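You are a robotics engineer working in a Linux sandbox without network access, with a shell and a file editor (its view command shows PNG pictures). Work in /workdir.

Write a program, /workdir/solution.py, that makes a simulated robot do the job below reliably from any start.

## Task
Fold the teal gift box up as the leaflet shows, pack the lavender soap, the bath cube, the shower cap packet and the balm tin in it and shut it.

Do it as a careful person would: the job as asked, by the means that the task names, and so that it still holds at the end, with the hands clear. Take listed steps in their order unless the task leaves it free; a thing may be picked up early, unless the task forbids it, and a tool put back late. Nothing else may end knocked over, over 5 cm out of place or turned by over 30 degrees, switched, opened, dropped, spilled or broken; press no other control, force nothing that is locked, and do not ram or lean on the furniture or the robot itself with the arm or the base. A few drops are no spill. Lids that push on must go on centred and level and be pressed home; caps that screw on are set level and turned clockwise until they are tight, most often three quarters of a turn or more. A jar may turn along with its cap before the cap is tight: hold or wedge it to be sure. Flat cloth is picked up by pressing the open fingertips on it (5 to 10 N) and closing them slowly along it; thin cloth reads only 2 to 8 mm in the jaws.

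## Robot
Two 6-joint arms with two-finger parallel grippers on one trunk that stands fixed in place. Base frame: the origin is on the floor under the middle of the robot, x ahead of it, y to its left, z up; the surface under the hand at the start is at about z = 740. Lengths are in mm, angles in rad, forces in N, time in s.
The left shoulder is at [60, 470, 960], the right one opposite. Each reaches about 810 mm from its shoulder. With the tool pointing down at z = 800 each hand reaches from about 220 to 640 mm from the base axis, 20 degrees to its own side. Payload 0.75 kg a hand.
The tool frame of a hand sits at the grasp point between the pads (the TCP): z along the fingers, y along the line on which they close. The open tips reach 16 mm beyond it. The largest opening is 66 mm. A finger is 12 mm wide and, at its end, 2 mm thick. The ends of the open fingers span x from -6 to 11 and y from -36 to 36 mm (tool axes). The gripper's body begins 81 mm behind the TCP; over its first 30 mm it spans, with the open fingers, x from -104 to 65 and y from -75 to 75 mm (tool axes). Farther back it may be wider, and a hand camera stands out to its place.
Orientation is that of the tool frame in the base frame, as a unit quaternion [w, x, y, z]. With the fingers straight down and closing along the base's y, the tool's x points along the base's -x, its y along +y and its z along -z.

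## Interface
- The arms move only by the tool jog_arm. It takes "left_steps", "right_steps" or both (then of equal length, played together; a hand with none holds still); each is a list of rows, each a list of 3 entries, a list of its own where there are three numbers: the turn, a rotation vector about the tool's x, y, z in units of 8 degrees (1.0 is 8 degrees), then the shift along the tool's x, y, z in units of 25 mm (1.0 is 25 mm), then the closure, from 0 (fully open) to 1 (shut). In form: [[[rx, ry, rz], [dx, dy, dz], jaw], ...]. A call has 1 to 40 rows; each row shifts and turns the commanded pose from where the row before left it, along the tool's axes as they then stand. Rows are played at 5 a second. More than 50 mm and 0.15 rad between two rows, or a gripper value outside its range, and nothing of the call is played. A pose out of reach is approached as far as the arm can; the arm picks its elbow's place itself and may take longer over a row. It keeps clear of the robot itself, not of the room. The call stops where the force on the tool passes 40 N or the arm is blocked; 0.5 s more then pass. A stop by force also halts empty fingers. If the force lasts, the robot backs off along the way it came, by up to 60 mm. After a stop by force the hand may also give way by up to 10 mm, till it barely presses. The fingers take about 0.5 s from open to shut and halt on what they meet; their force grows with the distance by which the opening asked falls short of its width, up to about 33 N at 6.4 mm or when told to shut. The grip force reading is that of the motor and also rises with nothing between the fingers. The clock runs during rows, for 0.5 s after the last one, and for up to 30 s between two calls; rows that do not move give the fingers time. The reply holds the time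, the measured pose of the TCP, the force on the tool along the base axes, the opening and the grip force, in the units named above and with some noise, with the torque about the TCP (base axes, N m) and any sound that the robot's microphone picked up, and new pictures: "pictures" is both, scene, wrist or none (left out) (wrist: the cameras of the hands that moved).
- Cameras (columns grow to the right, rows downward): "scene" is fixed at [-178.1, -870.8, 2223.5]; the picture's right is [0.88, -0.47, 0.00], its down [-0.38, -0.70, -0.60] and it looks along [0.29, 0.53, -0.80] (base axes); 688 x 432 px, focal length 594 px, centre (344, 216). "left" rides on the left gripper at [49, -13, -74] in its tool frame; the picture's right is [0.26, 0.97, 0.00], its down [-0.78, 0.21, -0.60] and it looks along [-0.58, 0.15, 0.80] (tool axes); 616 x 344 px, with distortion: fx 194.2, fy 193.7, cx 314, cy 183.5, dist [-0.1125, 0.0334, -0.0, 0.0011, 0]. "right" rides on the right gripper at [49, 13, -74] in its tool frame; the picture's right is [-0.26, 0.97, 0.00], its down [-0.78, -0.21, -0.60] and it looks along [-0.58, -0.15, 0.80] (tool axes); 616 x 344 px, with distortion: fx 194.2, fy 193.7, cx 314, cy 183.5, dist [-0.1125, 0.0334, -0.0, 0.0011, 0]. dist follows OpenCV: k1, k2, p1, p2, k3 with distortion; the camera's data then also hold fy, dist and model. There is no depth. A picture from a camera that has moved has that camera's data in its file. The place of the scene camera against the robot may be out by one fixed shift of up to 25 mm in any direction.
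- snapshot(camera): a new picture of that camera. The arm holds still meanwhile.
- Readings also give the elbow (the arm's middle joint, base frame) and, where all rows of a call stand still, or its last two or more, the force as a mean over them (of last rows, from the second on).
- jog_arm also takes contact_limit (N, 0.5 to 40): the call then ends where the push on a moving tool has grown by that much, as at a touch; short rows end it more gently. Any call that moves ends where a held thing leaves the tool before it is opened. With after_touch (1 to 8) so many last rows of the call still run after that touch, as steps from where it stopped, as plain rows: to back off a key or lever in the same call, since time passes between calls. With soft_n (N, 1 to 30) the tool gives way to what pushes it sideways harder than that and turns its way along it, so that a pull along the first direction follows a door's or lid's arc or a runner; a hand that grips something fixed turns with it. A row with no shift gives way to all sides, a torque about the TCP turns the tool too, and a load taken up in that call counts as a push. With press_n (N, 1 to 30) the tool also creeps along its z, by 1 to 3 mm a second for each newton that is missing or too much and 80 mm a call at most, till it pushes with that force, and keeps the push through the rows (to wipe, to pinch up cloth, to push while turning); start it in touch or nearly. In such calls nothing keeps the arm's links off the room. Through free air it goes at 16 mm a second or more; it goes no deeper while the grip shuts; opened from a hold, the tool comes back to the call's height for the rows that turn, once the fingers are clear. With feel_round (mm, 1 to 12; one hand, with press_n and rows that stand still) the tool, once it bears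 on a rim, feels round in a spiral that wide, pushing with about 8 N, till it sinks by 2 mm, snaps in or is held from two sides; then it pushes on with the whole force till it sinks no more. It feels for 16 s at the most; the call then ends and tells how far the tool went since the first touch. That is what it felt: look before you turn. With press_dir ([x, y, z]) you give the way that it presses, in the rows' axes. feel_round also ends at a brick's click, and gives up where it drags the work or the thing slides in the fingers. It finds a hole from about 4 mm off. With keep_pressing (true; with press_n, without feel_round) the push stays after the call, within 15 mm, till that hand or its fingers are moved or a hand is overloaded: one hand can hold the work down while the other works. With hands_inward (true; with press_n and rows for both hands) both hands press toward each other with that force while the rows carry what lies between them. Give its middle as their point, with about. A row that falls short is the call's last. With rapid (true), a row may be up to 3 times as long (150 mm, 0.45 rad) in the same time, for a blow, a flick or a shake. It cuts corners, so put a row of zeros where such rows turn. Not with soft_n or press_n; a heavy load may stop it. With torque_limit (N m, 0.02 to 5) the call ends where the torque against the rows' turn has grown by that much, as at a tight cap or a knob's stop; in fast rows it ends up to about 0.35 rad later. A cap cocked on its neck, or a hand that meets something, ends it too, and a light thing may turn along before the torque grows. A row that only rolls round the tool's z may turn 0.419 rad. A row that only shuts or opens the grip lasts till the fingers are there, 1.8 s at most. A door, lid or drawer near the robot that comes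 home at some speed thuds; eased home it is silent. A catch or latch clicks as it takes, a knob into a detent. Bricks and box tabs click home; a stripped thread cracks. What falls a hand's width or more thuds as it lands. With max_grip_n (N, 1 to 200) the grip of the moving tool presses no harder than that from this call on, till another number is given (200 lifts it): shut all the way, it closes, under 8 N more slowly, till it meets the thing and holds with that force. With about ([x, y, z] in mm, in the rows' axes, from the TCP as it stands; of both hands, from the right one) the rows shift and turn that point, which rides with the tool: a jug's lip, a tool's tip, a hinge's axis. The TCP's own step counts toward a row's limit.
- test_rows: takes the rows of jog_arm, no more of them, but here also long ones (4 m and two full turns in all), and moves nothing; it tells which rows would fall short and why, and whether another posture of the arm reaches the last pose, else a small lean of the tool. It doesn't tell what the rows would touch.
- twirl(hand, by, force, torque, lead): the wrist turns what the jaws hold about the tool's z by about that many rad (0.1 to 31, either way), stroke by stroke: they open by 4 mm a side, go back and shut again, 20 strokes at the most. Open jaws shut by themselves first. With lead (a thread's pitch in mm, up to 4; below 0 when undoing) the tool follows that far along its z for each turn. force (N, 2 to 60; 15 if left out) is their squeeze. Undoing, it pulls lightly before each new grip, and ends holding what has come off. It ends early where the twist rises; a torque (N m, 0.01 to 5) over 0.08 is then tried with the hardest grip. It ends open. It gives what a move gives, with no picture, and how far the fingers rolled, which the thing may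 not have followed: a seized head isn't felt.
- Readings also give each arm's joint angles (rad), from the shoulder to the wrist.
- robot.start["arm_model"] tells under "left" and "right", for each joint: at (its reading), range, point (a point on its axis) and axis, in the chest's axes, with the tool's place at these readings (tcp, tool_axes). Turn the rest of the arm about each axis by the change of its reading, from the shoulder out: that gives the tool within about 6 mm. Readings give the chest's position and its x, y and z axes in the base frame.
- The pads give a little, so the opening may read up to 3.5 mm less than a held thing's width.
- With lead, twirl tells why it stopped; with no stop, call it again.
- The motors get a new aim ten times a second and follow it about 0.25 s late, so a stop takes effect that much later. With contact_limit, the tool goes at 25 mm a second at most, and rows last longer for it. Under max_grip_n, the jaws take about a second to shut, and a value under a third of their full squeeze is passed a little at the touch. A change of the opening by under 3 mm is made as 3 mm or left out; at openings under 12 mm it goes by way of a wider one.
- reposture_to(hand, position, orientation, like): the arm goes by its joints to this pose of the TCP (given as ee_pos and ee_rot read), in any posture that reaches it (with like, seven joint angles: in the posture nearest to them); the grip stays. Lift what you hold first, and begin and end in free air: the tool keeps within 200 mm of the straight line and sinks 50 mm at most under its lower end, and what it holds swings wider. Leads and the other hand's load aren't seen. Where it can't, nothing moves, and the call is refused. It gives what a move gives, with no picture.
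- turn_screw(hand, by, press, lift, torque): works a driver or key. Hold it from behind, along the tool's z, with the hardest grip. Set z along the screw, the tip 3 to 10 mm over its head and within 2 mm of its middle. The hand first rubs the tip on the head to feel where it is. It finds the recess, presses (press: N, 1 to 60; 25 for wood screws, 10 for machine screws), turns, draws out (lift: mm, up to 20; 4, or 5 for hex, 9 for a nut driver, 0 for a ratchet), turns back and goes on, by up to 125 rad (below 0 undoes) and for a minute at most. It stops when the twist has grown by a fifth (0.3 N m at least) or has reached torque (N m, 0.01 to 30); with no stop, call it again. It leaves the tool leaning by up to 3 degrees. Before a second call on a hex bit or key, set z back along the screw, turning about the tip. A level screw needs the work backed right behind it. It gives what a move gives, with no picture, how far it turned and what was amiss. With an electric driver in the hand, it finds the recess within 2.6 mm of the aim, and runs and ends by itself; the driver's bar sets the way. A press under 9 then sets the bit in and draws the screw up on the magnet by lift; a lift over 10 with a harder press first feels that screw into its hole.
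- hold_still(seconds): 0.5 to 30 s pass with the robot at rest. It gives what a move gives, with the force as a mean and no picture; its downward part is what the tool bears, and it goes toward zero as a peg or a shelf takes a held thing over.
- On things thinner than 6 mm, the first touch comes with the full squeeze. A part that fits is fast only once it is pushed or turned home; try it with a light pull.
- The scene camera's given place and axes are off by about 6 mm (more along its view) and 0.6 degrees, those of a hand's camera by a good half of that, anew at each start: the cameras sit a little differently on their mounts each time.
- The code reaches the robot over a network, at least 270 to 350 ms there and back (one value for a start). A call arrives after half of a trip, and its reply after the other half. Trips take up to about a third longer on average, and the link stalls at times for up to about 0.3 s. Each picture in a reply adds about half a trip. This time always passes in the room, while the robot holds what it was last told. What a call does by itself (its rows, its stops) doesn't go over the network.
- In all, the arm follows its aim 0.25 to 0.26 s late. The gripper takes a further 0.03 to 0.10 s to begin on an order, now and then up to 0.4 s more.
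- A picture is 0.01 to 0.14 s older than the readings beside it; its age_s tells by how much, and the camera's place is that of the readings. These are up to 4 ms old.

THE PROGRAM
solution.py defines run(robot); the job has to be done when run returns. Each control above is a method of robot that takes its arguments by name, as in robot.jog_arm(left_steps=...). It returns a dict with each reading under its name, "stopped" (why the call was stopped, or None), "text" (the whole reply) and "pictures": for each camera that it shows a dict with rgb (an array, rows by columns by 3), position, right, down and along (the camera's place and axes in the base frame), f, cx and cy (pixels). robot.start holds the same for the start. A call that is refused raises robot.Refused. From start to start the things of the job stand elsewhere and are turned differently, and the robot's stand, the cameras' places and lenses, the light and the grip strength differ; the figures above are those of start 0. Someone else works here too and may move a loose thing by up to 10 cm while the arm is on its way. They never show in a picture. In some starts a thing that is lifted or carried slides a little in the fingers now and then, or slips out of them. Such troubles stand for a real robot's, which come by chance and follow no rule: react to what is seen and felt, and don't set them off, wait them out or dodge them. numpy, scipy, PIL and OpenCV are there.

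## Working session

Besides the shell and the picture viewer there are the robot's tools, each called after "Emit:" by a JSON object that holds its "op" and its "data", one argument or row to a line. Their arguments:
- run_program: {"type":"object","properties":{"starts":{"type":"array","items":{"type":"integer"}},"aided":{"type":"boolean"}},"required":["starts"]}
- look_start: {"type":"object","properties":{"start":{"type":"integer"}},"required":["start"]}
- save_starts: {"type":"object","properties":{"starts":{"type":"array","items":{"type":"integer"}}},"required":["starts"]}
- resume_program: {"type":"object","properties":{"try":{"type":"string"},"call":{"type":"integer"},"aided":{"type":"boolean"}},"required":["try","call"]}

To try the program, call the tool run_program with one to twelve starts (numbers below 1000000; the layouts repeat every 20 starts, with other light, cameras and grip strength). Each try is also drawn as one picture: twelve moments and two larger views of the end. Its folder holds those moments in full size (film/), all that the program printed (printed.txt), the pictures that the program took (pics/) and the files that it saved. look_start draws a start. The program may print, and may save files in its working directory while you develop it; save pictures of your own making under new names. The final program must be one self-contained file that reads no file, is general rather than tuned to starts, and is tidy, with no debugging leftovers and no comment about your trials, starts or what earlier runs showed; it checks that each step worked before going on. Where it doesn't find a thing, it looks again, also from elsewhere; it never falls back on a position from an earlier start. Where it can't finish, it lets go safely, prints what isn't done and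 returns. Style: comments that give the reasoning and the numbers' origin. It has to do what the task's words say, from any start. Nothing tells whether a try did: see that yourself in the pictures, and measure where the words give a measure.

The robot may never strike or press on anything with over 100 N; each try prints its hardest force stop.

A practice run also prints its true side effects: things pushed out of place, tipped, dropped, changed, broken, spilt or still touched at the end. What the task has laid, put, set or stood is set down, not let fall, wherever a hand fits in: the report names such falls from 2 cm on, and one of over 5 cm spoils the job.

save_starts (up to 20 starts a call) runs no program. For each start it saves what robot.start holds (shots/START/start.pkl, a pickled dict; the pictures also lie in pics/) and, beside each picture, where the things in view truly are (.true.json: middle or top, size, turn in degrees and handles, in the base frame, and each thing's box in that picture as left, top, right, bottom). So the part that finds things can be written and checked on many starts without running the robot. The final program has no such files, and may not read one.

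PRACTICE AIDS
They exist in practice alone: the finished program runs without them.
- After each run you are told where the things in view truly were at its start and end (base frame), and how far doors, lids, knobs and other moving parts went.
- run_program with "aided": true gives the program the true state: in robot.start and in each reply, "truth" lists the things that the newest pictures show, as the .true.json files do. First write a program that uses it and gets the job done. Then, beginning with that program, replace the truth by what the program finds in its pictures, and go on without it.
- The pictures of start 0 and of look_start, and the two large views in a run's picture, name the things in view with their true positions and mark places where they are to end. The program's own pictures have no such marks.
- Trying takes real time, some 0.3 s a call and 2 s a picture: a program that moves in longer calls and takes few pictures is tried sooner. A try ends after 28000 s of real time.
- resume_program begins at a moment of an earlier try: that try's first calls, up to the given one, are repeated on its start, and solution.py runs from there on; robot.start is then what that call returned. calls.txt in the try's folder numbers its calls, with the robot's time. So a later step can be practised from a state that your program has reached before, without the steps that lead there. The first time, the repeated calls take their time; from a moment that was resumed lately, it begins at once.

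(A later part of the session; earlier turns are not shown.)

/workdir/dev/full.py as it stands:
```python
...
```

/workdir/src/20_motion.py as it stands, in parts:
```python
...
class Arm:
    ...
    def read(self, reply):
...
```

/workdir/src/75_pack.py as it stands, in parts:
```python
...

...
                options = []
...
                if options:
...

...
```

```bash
        slope = max(front + (top + inner) / 2 - 90, 30)
        closing = np.array([0, np.sin(rad(slope)), np.cos(rad(slope))])
        normal = frames['front'][:3, 2]
        width = (upper - apply(frames['front'], (0, -100, 0))) @ normal / (closing @ normal)
        width = np.interp(front, (45, 58), (46, width))
        return self.at_end(-1, *(upper - closing * width)[1:], slope, width, -66 * self.near, 0.21 * self.near), width

    def roll_front(self, arm):
        """Push the front wall upright with the lower finger and roll the inner wall over with the upper one.

        The inner wall stays high until the front stands, or it would drag the ears in."""
        state = np.minimum([self.box.angles[n] for n in ('front', 'top', 'inner')], (50, 6, 86))
        T, width = self.nutcracker(*state)
        self.go_over(arm, shifted(T, -self.backward * 25), width)
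        path = Path(arm).to(T)
        for goal in ((58, 6, 86), (72, 6, 80), (91, 6, 74), (90, 8, 105), (89, 15, 135), (89, 55, 125)):
            for now in np.linspace(state, goal, 6)[1:]:
                T, width = self.nutcracker(*now)
                path.to(T, 50, width - 1)
            state = goal
            if goal[0] > 80:
                self.pinch_move(path, 15)
                path = Path(arm)
        self.pinch_move(Path(arm).to(opening=0, rows=3), 200)

    def press_tabs(self, clamp, arm):
        """The narrow top only folds flat, and drives the tabs home, under the level side of a finger.  Tells if they clicked."""
        self.play(self.rise(Path(arm)))
        wall = apply(inv(self.box.pose) @ clamp.pose, TIP)[1]
        at = apply(self.box.pose, (42 * self.near, wall + 1, 55.5))

        def lying(lean):
            R = self.box.pose[:3, :3] @ tool_axes((0, -np.sin(rad(lean)), -np.cos(rad(lean))), (0.14 * self.near, 0, -1))
            return frame(R, at - R @ (11.5, 0, 0))

        T, self.heard = lying(78), ''
        self.play(Path(arm).swing(shifted(T, self.backward * 60 + UP * 75), 10)
                  .to(shifted(T, self.backward * 10 + UP * 45), 90).to(shifted(T, UP * 10)), learn=True)
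        self.play(Path(arm).to(T, push=-UP * 8, at=at, rows=2))
        self.pinch_move(Path(clamp).wait(2), 6)
        for lean, force in ((78, 16), (78, 22), (81, 24), (84, 26)):
            if 'click' not in self.heard:
                self.play(Path(arm).to(lying(lean), push=-UP * force, at=at, rows=3))
        self.play(Path(clamp).to(opening=24 if 'click' in self.heard else 60, rows=2), max_grip_n=200)
        self.play(self.rise(Path(clamp)))
        self.play(Path(arm).to(push=0, rows=4).by(UP * 40).by(self.backward * 60 + UP * 35, 90))
        return 'click' in self.heard

    # -- the lid --------------------------------------------------------------------------
    def behind_lid(self, back, lid):
        """Pose with the shut fingers' tips on the lid's outside: near its end while it is low, then halfway down."""
        total = back + lid
        along = np.interp(total, (45, 110), (272, 220))
        R = leaning(np.interp(total, (10, 60, 140), (54, 75, 65)), self.backward)
        return tips_at(R, apply(self.box.but({'back': back, 'lid': lid}).frames()['lid'], (0, along, 0)))

    def push_lid(self, arm, peak):
        """The back wall comes up till the ears stop it; only then does the lid's own crease fold."""
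        back, lid = max(self.box.angles['back'] - 9, 4), self.box.angles['lid']
        self.go_over(arm, shifted(self.behind_lid(back, lid), self.backward * 40), 0)
        path = Path(arm).through([self.behind_lid(b, lid) for b in np.linspace(back, 90, 12)], 70)
        self.play(path.through([self.behind_lid(90, a) for a in np.linspace(lid, peak, 8)], 50))

    def at_corner(self, lid, flap):
        """Pose and opening with the upper tip on the lid and the lower one on the flap, till that one has to leave the wall room."""
        def on(panel, y, lid):
            return apply(Box(np.eye(4), {'back': 90, 'lid': lid, 'flap': flap}).frames()[panel], (0, y, 0))[1:]

        upper, lower = on('lid', 262, lid), on('flap', 310, min(lid, 76))
        lower += (np.array([-79, 55]) - lower) * np.clip((lid - 76) / 14, 0, 1)
        width = np.linalg.norm(upper - lower)
        return self.at_end(-1, *lower, deg(np.arctan2(*(upper - lower))), width), width

    def tuck_in(self, arm, stop):
        """One hand takes the lid's corner and bends the flap in as it goes down; the other backs the box up.

        The flap's edge only passes inside the front wall from 99 degrees on."""
        lid, flap = np.clip(self.box.angles['lid'] + 6, 40, 58), min(self.box.angles['flap'], 90)
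        T, width = self.at_corner(lid, flap - 5)
        self.play(Path(arm).swing(shifted(T, UP * 45 - self.backward * 50), width).to(shifted(T, UP * 40)).to(T, 30))
        behind = tips_at(leaning(45, self.backward), apply(self.box.pose, (0, 82, 38)))
        self.play(Path(stop).by(self.backward * 95).to(shifted(behind, self.backward * 25)).to(behind, 30))
        path = Path(arm)
        for a, f in ((60, flap + 10), (68, 110), (76, 110), (83, 110), (90, 110)):
            T, width = self.at_corner(a, f)
            path.to(T, 25, width, push=-UP)
        self.pinch_move(path, 200)
        self.play(Path(arm).to(push=-UP * 8, rows=3))
        self.wait(DWELL)
        self.play(self.rise(Path(arm)), self.rise(Path(stop)))
E
cat > src/75_pack.py <<'E'


# --------------------------------------------------------------------------
# Picking and placing
# --------------------------------------------------------------------------
GRIP = 18.0     # N: ample for a few dozen grams, and no harm to a packet


class Packer(Folder):
    def plan_move(self, item, goals):
        """The hand on the item's side, a grasp across its width with as little lean as will reach, and one of the goals.

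        Returns the hand, the grasp in the item's frame, and the item's poses before and after."""
        obstacles, gap = self.obstacles(but=item.name), item.size[1] + 10
        for arm in sorted(self.arms.values(), key=lambda a: -a.side * item.place[1]):
            for lean in rad((0, 12, 22, 32, 42)):
                options = []
                for turn, camera, goal in product(np.arange(item.ways) * 2 * np.pi / item.ways, (1, -1), goals):
                    start = item.pose @ frame(Rz(turn))
                    grasp = tips_at(tool_axes((np.sin(lean), 0, -np.cos(lean)), (camera, 0, 0)), (0, 0, 4))
                    course = [shifted(blend(start, goal, u), UP * 70 * (0 < u < 1)) @ grasp for u in np.linspace(0, 1, 8)]
                    if joint_room(arm, course) > 0.1:
                        room = min(self.room(arm, T @ grasp, gap, obstacles) for T in (start, goal))
                        cost = apart(start, goal)[1] + abs(arm.joints(start @ grasp, USUAL_WRIST)[5]) / 2 - min(room, 8) / 3
                        options += [(cost, arm, grasp, start, goal)] * (room > -2)
                if options:
                    return min(options, key=lambda option: option[0])[1:]
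        raise Failed('the %s lies where no hand can take it' % item.name)

    def hover(self, name, goals):
        """Go over the item until it is seen to be still there: someone may have moved it meanwhile."""
        for _ in range(6):
            if name not in self.items:
                self.find(name)
            item = self.items.pop(name)
            arm, grasp, start, _ = self.plan_move(item, goals)
            self.park(*[a for a in self.arms.values() if a is not arm])
            T = start @ grasp
            self.go_over(arm, shifted(T, -T[:3, 2] * 85), OPEN)
            seen, misfit = spot_item(*self.look(arm.name), name, self.ground)
            if misfit < 6:
                self.items[name] = seen
                again, grasp, start, goal = self.plan_move(seen, goals)
                distance, angle = apart(T, start @ grasp)
                if again is arm and misfit < 2.5 and distance < 20 and angle < 0.6:
                    return arm, seen, grasp, start, goal
        raise Failed('the %s would not show clearly' % name)

    def low_course(self, arm, item, grasp, start, goal):
        """Poses of the hand that carry the item only as high as what it has to pass."""
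        obstacles, poses, lifts = self.obstacles(but=item.name), [], []
        for u in np.linspace(0, 1, int(max(apart(start, goal)[0], 100 * apart(start, goal)[1]) / 14) + 2):
            poses.append(blend(start, goal, u))
            for lift in np.arange(15, 170, 5) + max(self.ground(poses[-1][:3, 3]) - poses[-1][2, 3], 0):
                T = shifted(poses[-1], UP * lift)
                if min(gap_to_blocks(apply(inv(T), obstacles), item.block),
                       gap_to_blocks(apply(inv(T @ grasp), obstacles), gripper_blocks(item.size[1]))) > 13:
                    break
            lifts.append(lift)
        # No dips on the way, and up well ahead of an obstacle, since the arm trails its command.
        lifts = np.minimum(np.maximum.accumulate(lifts), np.maximum.accumulate(lifts[::-1])[::-1])
        return [shifted(T, UP * lifts[max(k - 2, 0):k + 3].max()) @ grasp for k, T in enumerate(poses)]

    def move_item(self, name, goals):
        """Set the item down at one of the goals, and see where it then lies."""
        arm, item, grasp, start, goal = self.hover(name, goals)
        width, T = item.size[1], start @ grasp
        obstacles = self.obstacles(but=name)
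        opening = max([w for w in (width + 22, width + 15) if self.room(arm, T, w, obstacles) > 3] + [width + 10])
        self.play(Path(arm).to(shifted(T, -T[:3, 2] * 65), opening=opening).to(shifted(T, -T[:3, 2] * 30)), learn=True)
        self.settle(arm)
        self.play(Path(arm).to(T, 40).to(opening=0, rows=6), max_grip_n=GRIP)
        del self.items[name]
        try:
            if abs(arm.width + 1.5 - width) < 5:
                self.play(Path(arm).through(self.low_course(arm, item, grasp, start, goal), 80))
                self.settle(arm, within=2)
                self.play(Path(arm).to(shifted(goal, UP * 10) @ grasp, 50).to(shifted(goal, -UP) @ grasp, 20))
        except Failed:
            if arm.width > 12:      # still held: down with it where it is
                self.play(Path(arm).by(UP * (self.ground(arm.pose[:3, 3]) + 5 - apply(arm.pose, TIP)[2]), 30, opening=0))
            raise
        finally:
            path = Path(arm).to(opening=min(max(arm.width, width) + 12, OPEN), rows=1).wait(2)
            self.play(path.by(-path.end[0][:3, 2] * 85, 70), max_grip_n=200)
        seen, misfit = spot_item(self.see(arm)[1], name, self.ground)
        if misfit < 3.5:
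            self.items[name] = seen
E
cat > src/80_main.py <<'E'


# --------------------------------------------------------------------------
# The job.  Each stage does one thing toward its end and looks at the outcome;
# it is called until it finds that nothing is left to do.
# --------------------------------------------------------------------------
FRONT_PLACE, BACK_PLACE = (395, 55), (385, -15)     # where each hand reaches its end of the blank


class Job(Packer):
    def __init__(self, robot):
        super().__init__(robot)
        self.extra = dict.fromkeys(CREASES, 0.0)    # by how much farther a crease has to go than foreseen
        self.pinches = 0
        self.latched = False

    def get_ready(self):
        if self.calibrate():
            self.take_sides()
            return True

    def in_the_way(self, item):
        """On the blank, where it will lie, in the lane of the hands at its ends, or at the limit of reach."""
        x, y = item.place[0], item.place[1] * self.front.side
        reach = min(np.linalg.norm((item.place - S)[:2]) for S in SHOULDER.values())
        return self.ground(item.place) > TABLE_Z or (-410 < y < 315 and x < 615) or (-465 < y < 415 and 300 < x < 490) \
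            or reach > 585

    def clear_table(self):
        self.find(*[name for name in ITEMS if name not in self.items])
        crowding = [item for item in self.items.values() if self.in_the_way(item)]
        if not crowding:
            return True
        item = max(crowding, key=lambda i: abs(i.place[1]))
        others = [other.place for other in self.items.values() if other is not item]
        spots = [np.array([x, y * np.sign(item.place[1]), TABLE_Z]) for x, y in ((540, 450), (410, 510), (310, 510), (520, 555))]
        free = [p for p in spots if all(np.linalg.norm(p - other) > 85 for other in others)]
        spot = min(free or spots, key=lambda p: np.linalg.norm(p - item.place))
        self.move_item(item.name, [frame(Rz(yaw), spot) for yaw in (0, np.pi)])

    def start_crease(self, arm, name, place=0, lean=0):
        """Whether the pinch catches hangs on a fraction of a degree of roll, so each attempt has another."""
        moved = 'inner' if name == 'top' else name
        bias = (0.2, 0.6, -0.2)[self.pinches % 3] + max(self.box.angles[moved], 0) / 3
        self.lift_from_flat(arm, Crease(self.box, name, arm, place, lean), bias)
        self.see(arm, {moved: (12, 8)})
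        self.pinches = self.pinches + 1 if self.box.angles[moved] < 12 else 0

    def side_up(self, near):
        """Under 86 degrees a side's ears would stand proud of the front wall."""
        name, arm, lean = self.named('side', near), self.front, 0 if near else 8
        angle = self.box.angles[name]
        if angle > 86.5:
            return True
        if angle < 12:
            self.bring(400, 45, within=15)
            self.park(self.back)
            return self.start_crease(arm, name, -55, lean)
        if angle > 70:
            self.extra[name] += (89.5 - angle) / KEPT
        self.hold(self.back, (-40 if near else 45) * self.near, 62)
        self.sweep(arm, Crease(self.box, name, arm, -55, lean), angle, min(92 / KEPT + self.extra[name], 172))
        self.see(arm, {name: (88, 32), 'ear_f' + name[-1]: (-8, 8), 'ear_b' + name[-1]: (-8, 8)})

    def ear_in(self, part, near):
        """The front ears have to fit between the two front walls; the back ones must let the back wall stand."""
        name, rest = self.named(part, near), 87 if part == 'ear_f' else 93
        angle = self.box.angles[name]
        if angle > rest - 4:
            return True
        if angle > 60:
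            self.extra[name] += (rest - angle) / KEPT
        arm, holder, y = (self.front, self.back, 115) if part == 'ear_f' else (self.back, self.front, -115)
        self.bring(*((400, 45) if part == 'ear_f' else BACK_PLACE), within=22 if part == 'ear_f' else 15)
        if np.linalg.norm(apply(inv(self.box.pose) @ holder.goal, TIP) - (0, y, CARD)) > 15:
            self.park(arm)
            self.hold(holder, 0, y)
        self.twist_ear(arm, name, min(rest / KEPT + self.extra[name], 172))
        self.see(arm, {name: (rest, 42), 'side' + name[-1]: (self.box.angles['side' + name[-1]], 2)})

    def front_up(self):
        arm, angles = self.front, self.box.angles
        if angles['front'] > 25:
            return True
        self.bring(390, 62)
        if self.back.goal[2, 3] > TABLE_Z + 30:
            self.park(arm)
            self.hold(self.back, 0, 55, opening=16)
        if angles['inner'] + 2 * angles['front'] < 9:
            return self.start_crease(arm, 'top')
        self.raise_wall(arm, 'inner', 88, 1)
        self.see(arm, {'front': (38, 16), 'inner': (12, 8)})

    def inner_wall_in(self):
        """The inner wall is bent first: pushing on an unbroken crease would only lay the front wall over."""
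        arm = self.front
        if self.latched:
            return True
        if self.box.angles['inner'] < 45:
            self.park(self.back)
            self.bend(arm, 'inner', pinched_at((0, -168), (-0.3 * self.near, 1, 0), (self.near, 0, 0)),
                      {'front': 20, 'top': 20, 'inner': 105}, {'front': 38, 'top': 8, 'inner': 58})
            self.see(arm, {'inner': (66, 22), 'front': (35, 8)})
            return False
        self.park(arm)
        self.hold(self.back, 0, 55, opening=16)
        self.roll_front(arm)
        if self.press_tabs(arm, self.back):
            self.box = self.box.but({'top': 87, 'inner': 93, **{self.named('ear_f', near): 90 for near in (False, True)}})
            self.see(arm, {'front': (90, 15)})
            self.latched = self.box.angles['front'] > 82
        else:
            self.see(arm, {'front': (65, 12), 'top': (35, 8), 'inner': (80, 8)})

    def steady(self):
        """The front hand keeps the box in its place while the other works on the lid."""
        if self.front.goal[2, 3] > TABLE_Z + 30:
            self.park(self.back, self.front)
            self.hold_floor(self.front)

    def back_up(self):
        """Under the lid's weight the back wall sinks to about 38 degrees; the shut lid will hold it upright."""
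        arm, angles = self.back, self.box.angles
        if angles['back'] > 24:
            return True
        self.steady()
        if angles['flap'] + 5 * angles['back'] < 12:
            return self.start_crease(arm, 'flap')
        self.raise_wall(arm, 'flap', 102, DWELL)
        self.see(arm, {'back': (38, 15), 'lid': (0, 2), 'flap': (18, 8)})

    def see_lid(self, name, angle, doubt):
        rest = {n: (self.box.angles[n], d) for n, d in (('back', 4), ('lid', 2), ('flap', 8)) if n != name}
        self.see(self.back, {name: (angle, doubt), **rest})

    def wing_in(self, near):
        """Past 95 degrees a wing goes down inside its side by itself."""
        name = self.named('wing', near)
        s, angle = 1 if name[-1] == '+' else -1, self.box.angles[name]
        if angle > 96:
            return True
        if not self.back_up():
            return False
        self.steady()
        if angle < 45:
            grasp = pinched_at((s * 124, 245), (-s * 0.1, -1, 0), (self.near, 0, 0))
            self.bend(self.back, name, grasp, {name: 112}, {name: 66}, run_in=110)
            self.see_lid(name, 66, 28)
        else:
            self.squeeze(self.back, name)
            self.see_lid(name, 103, 20)

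    def bend_flap(self, peak, rest):
        self.steady()
        self.bend(self.back, 'flap', pinched_at((-25 * self.near, 308), (-0.3 * self.near, -1, 0), (self.near, 0, 0)), peak, rest)

    def flap_in(self):
        """The hand can turn 146 degrees, so the lid is lowered for it.  What spring the flap keeps will hold the lid shut."""
        if self.box.angles['flap'] > 70:
            return True
        self.bend_flap({'back': 10, 'lid': 0, 'flap': 136}, {'back': 25, 'lid': 0, 'flap': 80})
        self.see(self.back, {'flap': (80, 28), 'back': (17, 6), 'lid': (0, 2)})

    def slot(self, name):
        """Two columns, a long and a short item in each, clear of the flap's way, the ears and the wings."""
        names = list(ITEMS)
        k = names.index(name)
        in_front = (k % 2 == 0) == (self.front.name == 'left')     # soap and tin come from the left
        half = ITEMS[name][0][0] / 2
        return np.array([36 * self.near * (1 if k >= 2 else -1), -52 + half if in_front else 60 - half, CARD])

    def is_packed(self, item):
        x, y, _ = apply(inv(self.box.pose), item.points()).T
        return np.abs(x).max() < 78 and -60 < y.min() and y.max() < 72

    def pack(self):
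        self.find(*[name for name in ITEMS if name not in self.items])
        left = [name for name in ITEMS if not self.is_packed(self.items[name])]
        if not left:
            return True
        self.move_item(left[0], [self.box.pose @ frame(Rz(yaw), self.slot(left[0])) for yaw in (np.pi / 2, -np.pi / 2)])

    def shut_lid(self):
        angles = self.box.angles
        if angles['back'] + angles['lid'] > 175:
            return True
        self.park(self.back, self.front)
        self.hold_wall(self.front)
        self.push_lid(self.back, 52)
        self.box = self.box.but({'back': 90, 'lid': 48})
        self.play(Path(self.front).to(push=0, rows=2).to(opening=24, rows=2).by(UP * 28).by(UP * 25 - self.backward * 70),
                  max_grip_n=200)
        self.see(self.front, {'lid': (48, 10), 'back': (90, 2), 'flap': (angles['flap'], 4)})
        self.tuck_in(self.front, self.back)
        self.box = self.box.but({'back': 88, 'lid': 92, 'flap': 88})
        self.park(self.front, self.back)
        self.wait(DWELL)
        self.see(self.front, {'lid': (92, 25), 'back': (88, 15)})

    def stages(self):
        """What each stage is for, the stage, and the creases that it moves; the folds are in the leaflet's order."""
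        yield 'the blank is not found', self.get_ready, []
        yield 'the table is not cleared for folding', self.clear_table, []
        both = (False, True)
        for near in both:
            yield 'the sides are not up', partial(self.side_up, near), [self.named('side', near)]
        for part, near in product(('ear_f', 'ear_b'), both):
            yield 'the ears are not in', partial(self.ear_in, part, near), [self.named(part, near)]
        yield 'the front wall is not up', self.front_up, ['front', 'inner']
        yield 'the inner wall is not locked', self.inner_wall_in, ['front', 'inner']
        yield 'the back wall is not up', self.back_up, ['back', 'flap']
        for near in both:
            yield 'the wings are not in', partial(self.wing_in, near), [self.named('wing', near), 'back']
        yield 'the flap is not in', self.flap_in, ['flap', 'back']
        yield 'not everything is packed', self.pack, []
        yield 'the lid is not shut', self.shut_lid, ['lid', 'back']

    def let_go(self):
        """Open what grips, draw both hands off and park them."""
        for arm in self.arms.values():
            gripping = arm.width > arm.opening + 0.5 or not arm.aim_known
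            path = Path(arm).to(push=0, opening=max(arm.width, 45) if gripping else None, rows=3)
            for move in (lambda: self.play(path.by(-path.end[0][:3, 2] * 30), max_grip_n=200), lambda: self.park(arm)):
                with suppress(Failed, self.robot.Refused):
                    move()

    def finish(self, stage, creases):
        """Call a stage until it is done; after a mishap, start afresh from what the cameras show."""
        mishaps = 0
        for _ in range(16):
            try:
                if mishaps and self.box and self.shaken:
                    self.see(self.back if {'back', 'flap'} & set(creases) else self.front,
                             {n: (self.box.angles[n], 35) for n in creases})
                self.shaken = False
                if stage():
                    return True
            except (Failed, self.robot.Refused) as mishap:
                print('Trying again:', mishap)
                mishaps, self.shaken = mishaps + 1, True
                if mishaps > 5:
                    break
                if self.box:
                    self.let_go()
        return False
E
cat > src/90_run.py <<'E'


def run(robot):
    job = Job(robot)
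    for lack, stage, creases in job.stages():
        if not job.finish(stage, creases):
            print('Not done: %s, nor is what comes after it.' % lack)
            if job.box:
                job.let_go()
            return
    job.park(job.front, job.back)
    print('The box is folded, packed and shut.')
E
python3 - <<'P'
s=open('src/10_geom.py').read()
s=s.replace("import numpy as np\n","from contextlib import suppress\nfrom functools import partial\nfrom itertools import product\n\nimport numpy as np\n",1)
open('src/10_geom.py','w').write(s)
s=open('src/20_motion.py').read()
s=s.replace("    def wait(self, rows):","""    def through(self, poses, speed):
        for T in poses:
            self.to(T, speed)
        return self

    def wait(self, rows):""")
open('src/20_motion.py','w').write(s)
s=open('src/60_eyes.py').read()
s=s.replace("""        missing = list(names)
        for name in names:
            self.items.pop(name, None)
        for view in self.search():""","""        missing = list(names)
        for view in self.search() if missing else ():""").replace("        raise Failed('the %s is nowhere to be seen' % missing[0])","        if missing:\n            raise Failed('the %s is nowhere to be seen' % missing[0])")
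open('src/60_eyes.py','w').write(s)
P
cat > dev/common.py <<'E'

import pickle,time
np.set_printoptions(precision=1,suppress=True,linewidth=200)
SHORT={'front wall':'front','wall top':'top','inner wall':'inner','back wall':'back','lid':'lid','lid flap':'flap','right side':'side+','left side':'side-','right front ear':'ear_f+','left front ear':'ear_f-','right back ear':'ear_b+','left back ear':'ear_b-','right lid wing':'wing+','left lid wing':'wing-'}
def tr(*a):
    with open('trace.txt','a') as f: print(*a,file=f)
class Spy:
    """passes calls on and logs pictures with the truth"""
    def __init__(s,robot): s.r=robot; s.start=robot.start; s.Refused=robot.Refused; s.truth={}; s.n=0
    def __getattr__(s,k):
        def f(**kw):
            r=getattr(s.r,k)(**kw); s.n+=1
            if r.get('pictures'):
                for t in r.get('truth',[]): s.truth[t['name']]=t
            if r.get('heard'): tr('   SOUND',s.n,r['heard'])
            if r.get('stopped'): tr('   STOP',s.n,r['stopped'][:110])
            for key in r:
                if 'out of reach' in key: tr('   REACH',s.n,key,r[key])
            return r
        return f
LOG=dict(shots=[],marks={})
def err(a): return '%s err %s F %s w %.0f'%(a.name[0],a.pose[:3,3]-a.goal[:3,3],a.felt.round(),a.width)
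def tangles(S): return {SHORT[n[14:]]:t['now'] for n,t in S.robot.truth.items() if 'now' in t}
def logv(S,tag,V,**more):
    LOG['shots'].append(dict(tag=tag,views=[dict(name=v.name,jpg=cv2.imencode('.png',v.rgb)[1],f=v.f,centre=v.centre,dist=v.dist,pose=v.pose) for v in V],truth=dict(S.robot.truth),ang=tangles(S),fit=(S.box.pose,dict(S.box.angles)),tools={h:(a.pose,a.width) for h,a in S.arms.items()},**more))
    return len(LOG['shots'])-1
_spot=spot_item
def spot_item(view,name,ground):
    it,m=_spot(view,name,ground); S=ground.__self__; t=S.robot.truth.get(name)
    if it is not None or view.name!='scene':
        k=logv(S,'item',[view],item=name)
        tr('   #%d spot'%k,name.split()[1],view.name,*([] if it is None else [it.place.round(),'m%.1f'%m,'SIDE'*(it.size[2]>25)]+(['err',it.place[:2]-t['centre'][:2],'%.0f'%(deg(wrap((yaw_of(it.pose)-rad(t['yaw']))*it.ways))/it.ways)] if t else [])))
    return it,m
class Dev(Job):
    def mark(S,name):
        own={k:v for k,v in S.__dict__.items() if k not in('robot','arms','reply','box','front','back','items')}
        LOG['marks'][name]=pickle.dumps(dict(name=name,n=S.robot.n,arms={h:dict(a.__dict__) for h,a in S.arms.items()},self=own,box=(S.box.pose,S.box.angles),items={n:(i.pose,i.size) for n,i in S.items.items()}))
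        tr('== mark',name,'call',S.robot.n,'t',S.reply.get('t'))
    def restore(S):
        d=pickle.loads(RESUME); S.robot.n=d['n']
        for h,a in S.arms.items(): a.__dict__.update(d['arms'][h])
        S.__dict__.update(d['self']); S.box=Box(*d['box']); S.items={n:Item(n,*v) for n,v in d['items'].items()}; S.take_sides(); return d['name']
    def debug(S,tag,arm):
        S.robot.truth.clear(); k=logv(S,tag,S.look(arm.name)); b=S.robot.truth.get('teal gift box',{})
        tr('   [%d]#%d'%(S.robot.n,k),tag,err(arm),b.get('centre'),b.get('tilt') or '',' '.join('%s:%d'%(k,round(v)) for k,v in sorted(tangles(S).items()) if abs(v-S.box.angles[k])>2))
    def see(S,arm,expected=None):
        S.robot.truth.clear(); old=(S.box.pose,dict(S.box.angles)); V=Job.see(S,arm,expected); expected=expected or {}; T=tangles(S); A=S.box.angles; b=S.robot.truth.get('teal gift box')
        k=logv(S,'see '+next(iter(expected),''),V,box=old,expected=expected)
        pos='%.0f,%.0f,%.0f'%(*S.box.pose[:2,3],deg(yaw_of(S.box.pose)))
        if b:
            d=S.box.pose[:2,3]-b['centre'][:2]
            if np.abs(d).max()>3 or b.get('tilt'): pos+=' !off %s tilt %s'%(d,b.get('tilt'))
        tr('[%d]#%d v%d'%(S.robot.n,k,len(V)),pos,' '.join('%s:%.0f%s'%(n,A[n],'(!%.0f)'%T[n] if abs(T.get(n,A[n])-A[n])>2.5 else '') for n in list(expected)+[n for n in T if n not in expected and abs(T[n]-A[n])>5]))
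        return V
    def calibrate(S):
        ok=Job.calibrate(S); b=S.robot.truth.get('teal gift box'); tr('calibrated',ok,S.box.pose[:2,3],b and b['centre'],{h:deg(a.offset) for h,a in S.arms.items()}); return ok
    def let_go(S): tr('   MISHAP',S.robot.n); Job.let_go(S)
NAMES_ST='ready clear sideF sideN earfF earfN earbF earbN front inner back wingF wingN flap pack shut'.split()
def steps(robot,last='shut',cls=None):
    S=(cls or Dev)(Spy(robot)); done=S.restore() if RESUME else None
    try:
        for n,(lack,stage,creases) in zip(NAMES_ST,S.stages()):
            if done:
                done=None if n==done else done; continue
            if not S.finish(stage,creases): print('NOT DONE',lack); tr('NOT DONE',lack); S.let_go(); return
            S.wait(.5); S.mark(n)
            if n==last: break
        else: pass
        if last=='shut': S.park(S.front,S.back); print('done')
    finally: pickle.dump(LOG,open('log.pkl','wb'))
E
cat > dev/full.py <<'E'
def run(robot): steps(robot)
E
sed -i 's# dev/cal.py tmp/resume.py# tmp/resume.py#' dev/mk.sh
cat > dev/dry.py <<'E'
# dry run of the whole job with an ideal robot: reports reach failures and clearances.  usage: dry.py STARTS [v]
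exec(open('/workdir/dev/lib.py').read())
_p=print; W={}
def print(*a,**k): _p('    ',*a)
def note(k,v,where):
    if v<W.get(k,(1e9,))[0]: W[k]=(v,where)
class Dry(Job):
    def picture(S,c): return S.robot.start['pictures'][c]
    def wait(S,s): pass
    def regain_aim(S,a): a.aim_known=True
    def settle(S,*a,**k): pass
    def play(S,*paths,learn=False,**o):
        rows=max(len(p.steps) for p in paths); plans=[S.aims(p,rows) for p in paths]; f=sys._getframe(1)
        while f.f_code.co_name in('pinch_move','go_over','press_on'): f=f.f_back
        who=S.stage+'/'+f.f_code.co_name+('' if f is sys._getframe(1) else '*')
        for k in range(0,rows,2):
            now={h:(a.goal,a.opening) for h,a in S.arms.items()}
            for p,pl in zip(paths,plans):
                T,w,_=(p.steps+[p.end]*rows)[k]; now[p.arm.name]=(T,w); q=pl[0][k][0]
                P=apply(T,block_points(gripper_blocks(w))); body=apply(T,block_points(gripper_blocks(w,False)))
                note('plat',gap_to_blocks(P,PLATFORM),who); note('table',body[:,2].min()-740,who)
                if 'clear' not in who and 'pack' not in who: note('leaf',((600-P[:,0])+(P[:,2]-740)*.4).min(),who)
                Wp=T[:3,3]-199.8*T[:3,2]-SHOULDER[p.arm.name]; note('reach',605.8-np.linalg.norm(Wp),who); note('joint',1000*np.minimum(q-Q_LOW,Q_HIGH-q)[[0,1,3,4,5]].min(),who); note('q4',1000*abs(q[4]),who)
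                if 'clear' not in who and 'pack' not in who and 'shut' not in who and S.items: note('item',gap_to_blocks(apply(inv(T),np.vstack([apply(i.pose,block_points(i.block)) for i in S.items.values()])),gripper_blocks(w)),who)
            note('hands',gap_between_hands(*now['left'],*now['right']),who)
        for p,(aims,q,way) in zip(paths,plans):
            a=p.arm; a.q=q; a.aim=q; a.goal,a.opening,a.load=p.end; a.width=a.opening+(5 if 0<a.opening<66 else 0); a.aim_known=True
            if S.held and a.opening==0: a.width=S.held
        S.heard+='click'; S.rows+=rows+3
    def calibrate(S):
        b=S.th['teal gift box']; S.box=Box(on_table(*b['centre'][:2],rad(b['yaw'])))
        for a in S.arms.values(): a.offset=S.rng.normal(size=6)*[.03,.03,.03,.04,.04,.04]*NOISE; a.goal=a.pose
        S.play(*[Path(a).swing(rest_pose(a.name),OPEN) for a in S.arms.values()])
        S.true={n:Item(n,frame(Rz(rad(S.th[n]['yaw'])),np.r_[S.th[n]['centre'][:2],S.ground(np.array(S.th[n]['centre']))])) for n in ITEMS}; return True
    def drag(S,goal):
        Job.drag(S,goal); S.box=S.box.but(pose=goal@frame(Rz(S.rng.uniform(-.06,.06)*NOISE),np.r_[S.rng.uniform(-8,8,2)*NOISE,0]))
    def see(S,arm,expected=None):
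        S.box=S.box.but({n:a+(1 if a==12 else 0) for n,(a,_) in (expected or {}).items()}); return [0,0]
    def look(S,*c): return [0]*len(c)
    def low_course(S,arm,item,grasp,start,goal):
        c=Job.low_course(S,arm,item,grasp,start,goal); S.true[item.name]=Item(item.name,goal)
        S.moves.append('%s%.0f/%.0f'%(item.name.split()[1][:3],deg(np.arccos(-grasp[2,2])),max(apply(T,TIP)[2] for T in c)-744)); return c
    def move_item(S,name,goals): S.held=ITEMS[name][0][1]-1; Job.move_item(S,name,goals); S.held=0
def spot_item(view,name,ground): return ground.__self__.true[name],0
NOISE=1
for st in eval('[%s]'%sys.argv[1]):
    s0,th=start(st)
    class Fake: start=s0; Refused=KeyError
    S=Dry(Fake); S.th=th; S.rng=np.random.default_rng(st); S.held=0; S.moves=[]; S.rows=0; W.clear()
    for n,(lack,stage,creases) in zip('ready clear sideF sideN earfF earfN earbF earbN front inner back wingF wingN flap pack shut'.split(),S.stages()):
        S.stage=n
        if not S.finish(stage,creases): _p('  NOT DONE',n); break
    lim=dict(plat=15,table=8,leaf=0,reach=8,joint=60,q4=200,item=8,hands=8)
    _p(st,'%ds'%(S.rows/5),*S.moves,'|',' | '.join('%s %.0f %s'%(k,v,w) for k,(v,w) in W.items() if v<lim[k] or len(sys.argv)>2))
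E
time python3 dev/dry.py 19,7,12 v 2>&1 | cut -c1-420 | tail -20
```

```text
           ~~~~~~~~^^^^^^^^^^^^^^^
  File "/workdir/src/80_main.py", line 236, in finish
    if stage():
       ~~~~~^^
  File "/workdir/src/80_main.py", line 39, in clear_table
    self.move_item(item.name, [frame(Rz(yaw), spot) for yaw in (0, np.pi)])
    ~~~~~~~~~~~~~~^^^^^^^^^^^^^^^^^^^^^^^^^^^^^^^^^^^^^^^^^^^^^^^^^^^^^^^^^
  File "/workdir/dev/dry.py", line 43, in move_item
    def move_item(S,name,goals): S.held=ITEMS[name][0][1]-1; Job.move_item(S,name,goals); S.held=0
                                                             ~~~~~~~~~~~~~^^^^^^^^^^^^^^
  File "/workdir/src/75_pack.py", line 66, in move_item
    arm, item, grasp, start, goal = self.hover(name, goals)
                                    ~~~~~~~~~~^^^^^^^^^^^^^
  File "/workdir/src/75_pack.py", line 36, in hover
    arm, grasp, start, _ = self.plan_move(item, goals)
                           ~~~~~~~~~~~~~~^^^^^^^^^^^^^
  File "/workdir/src/75_pack.py", line 25, in plan_move
    options += [(cost, arm, grasp, start, goal)] * (room > -2)
               ~~~~~~~~~~~~~~~~~~~~~~~~~~~~~~~~~~^~~~~~~~~~~~~
TypeError: can't multiply sequence by non-int of type 'numpy.bool'
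real	0m1.292s
user	0m0.881s
sys	0m0.237s
```

```bash
cd /workdir; python3 - <<'P'
s=open('src/75_pack.py').read()
s=s.replace("                        options += [(cost, arm, grasp, start, goal)] * (room > -2)\n","                        if room > -2:\n                            options.append((cost, arm, grasp, start, goal))\n")
open('src/75_pack.py','w').write(s)
P
time python3 dev/dry.py 19,7,12 v 2>&1 | cut -c1-420 | tail -20
```

```text
     Trying again: the bath cube lies where no hand can take it
     Trying again: the bath cube lies where no hand can take it
     Trying again: the bath cube lies where no hand can take it
     Trying again: the bath cube lies where no hand can take it
     Trying again: the bath cube lies where no hand can take it
     Trying again: the bath cube lies where no hand can take it
  NOT DONE pack
19 546s cub0/35 soa0/15 tin0/15 soa0/67 | plat 20 sideN/lift_from_flat | table 10 inner/press_tabs | leaf 7 wingF/squeeze* | reach 18 earbN/bend* | joint 109 sideF/lift_from_flat | q4 199 inner/bend | hands 17 inner/press_tabs | item 71 inner/roll_front*
     Trying again: the lavender soap lies where no hand can take it
     Trying again: the balm tin lies where no hand can take it
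7 651s tin0/15 cap0/15 soa12/117 cub0/67 tin0/122 cap0/67 | plat 18 sideN/lift_from_flat | table 10 inner/press_tabs | leaf 2 wingF/squeeze* | reach 6 pack/hover* | joint 40 pack/move_item | q4 255 inner/bend | hands 17 inner/press_tabs | item 71 inner/roll_front*
     Trying again: the bath cube lies where no hand can take it
     Trying again: the bath cube lies where no hand can take it
     Trying again: the bath cube lies where no hand can take it
     Trying again: the bath cube lies where no hand can take it
     Trying again: the bath cube lies where no hand can take it
     Trying again: the bath cube lies where no hand can take it
  NOT DONE pack
12 569s cub12/16 tin0/15 soa0/15 cap0/41 soa0/67 | plat 27 sideN/lift_from_flat | table 10 inner/press_tabs | leaf 10 wingF/squeeze* | reach 17 sideF/lift_from_flat | joint 66 sideF/lift_from_flat | q4 212 inner/bend | hands 17 flap/bend | item 74 inner/roll_front*
real	0m27.904s
user	0m26.578s
sys	0m0.259s
```

```bash
cd /workdir; ls; wc -l src/*.py dev/*.py
```

```text
dev
pics
runs
shots
solution.py
src
start0
tmp
   174 src/10_geom.py
    53 src/15_body.py
   191 src/20_motion.py
   125 src/30_box.py
   226 src/40_vision.py
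    82 src/45_items.py
    58 src/50_calib.py
   173 src/60_eyes.py
   342 src/70_fold.py
    89 src/75_pack.py
   245 src/80_main.py
    12 src/90_run.py
     7 dev/cache.py
     1 dev/cal.py
    70 dev/common.py
    54 dev/dry.py
     5 dev/dry_hooks.py
    50 dev/exp1.py
    18 dev/exp10.py
    31 dev/exp11.py
    27 dev/exp12.py
    17 dev/exp13.py
    35 dev/exp14.py
     3 dev/exp15.py
    18 dev/exp16.py
    24 dev/exp2.py
    21 dev/exp3.py
    20 dev/exp4.py
     3 dev/exp5.py
    19 dev/exp6.py
    17 dev/exp7.py
    20 dev/exp8.py
    24 dev/exp9.py
     1 dev/full.py
    53 dev/kin.py
    21 dev/lib.py
    12 dev/mont.py
    24 dev/plot.py
    16 dev/sheet.py
    33 dev/t1.py
    13 dev/t10.py
    13 dev/t11.py
     6 dev/t12.py
     6 dev/t13.py
    17 dev/t14.py
    24 dev/t15.py
    13 dev/t16.py
     9 dev/t17.py
     7 dev/t18.py
    12 dev/t19.py
    23 dev/t2.py
     9 dev/t20.py
     4 dev/t21.py
    20 dev/t22.py
    21 dev/t23.py
    17 dev/t24.py
    10 dev/t25.py
    10 dev/t26.py
    14 dev/t3.py
    69 dev/t4.py
    29 dev/t5.py
    31 dev/t6.py
    21 dev/t7.py
     9 dev/t8.py
    12 dev/t9.py
  2833 total
```

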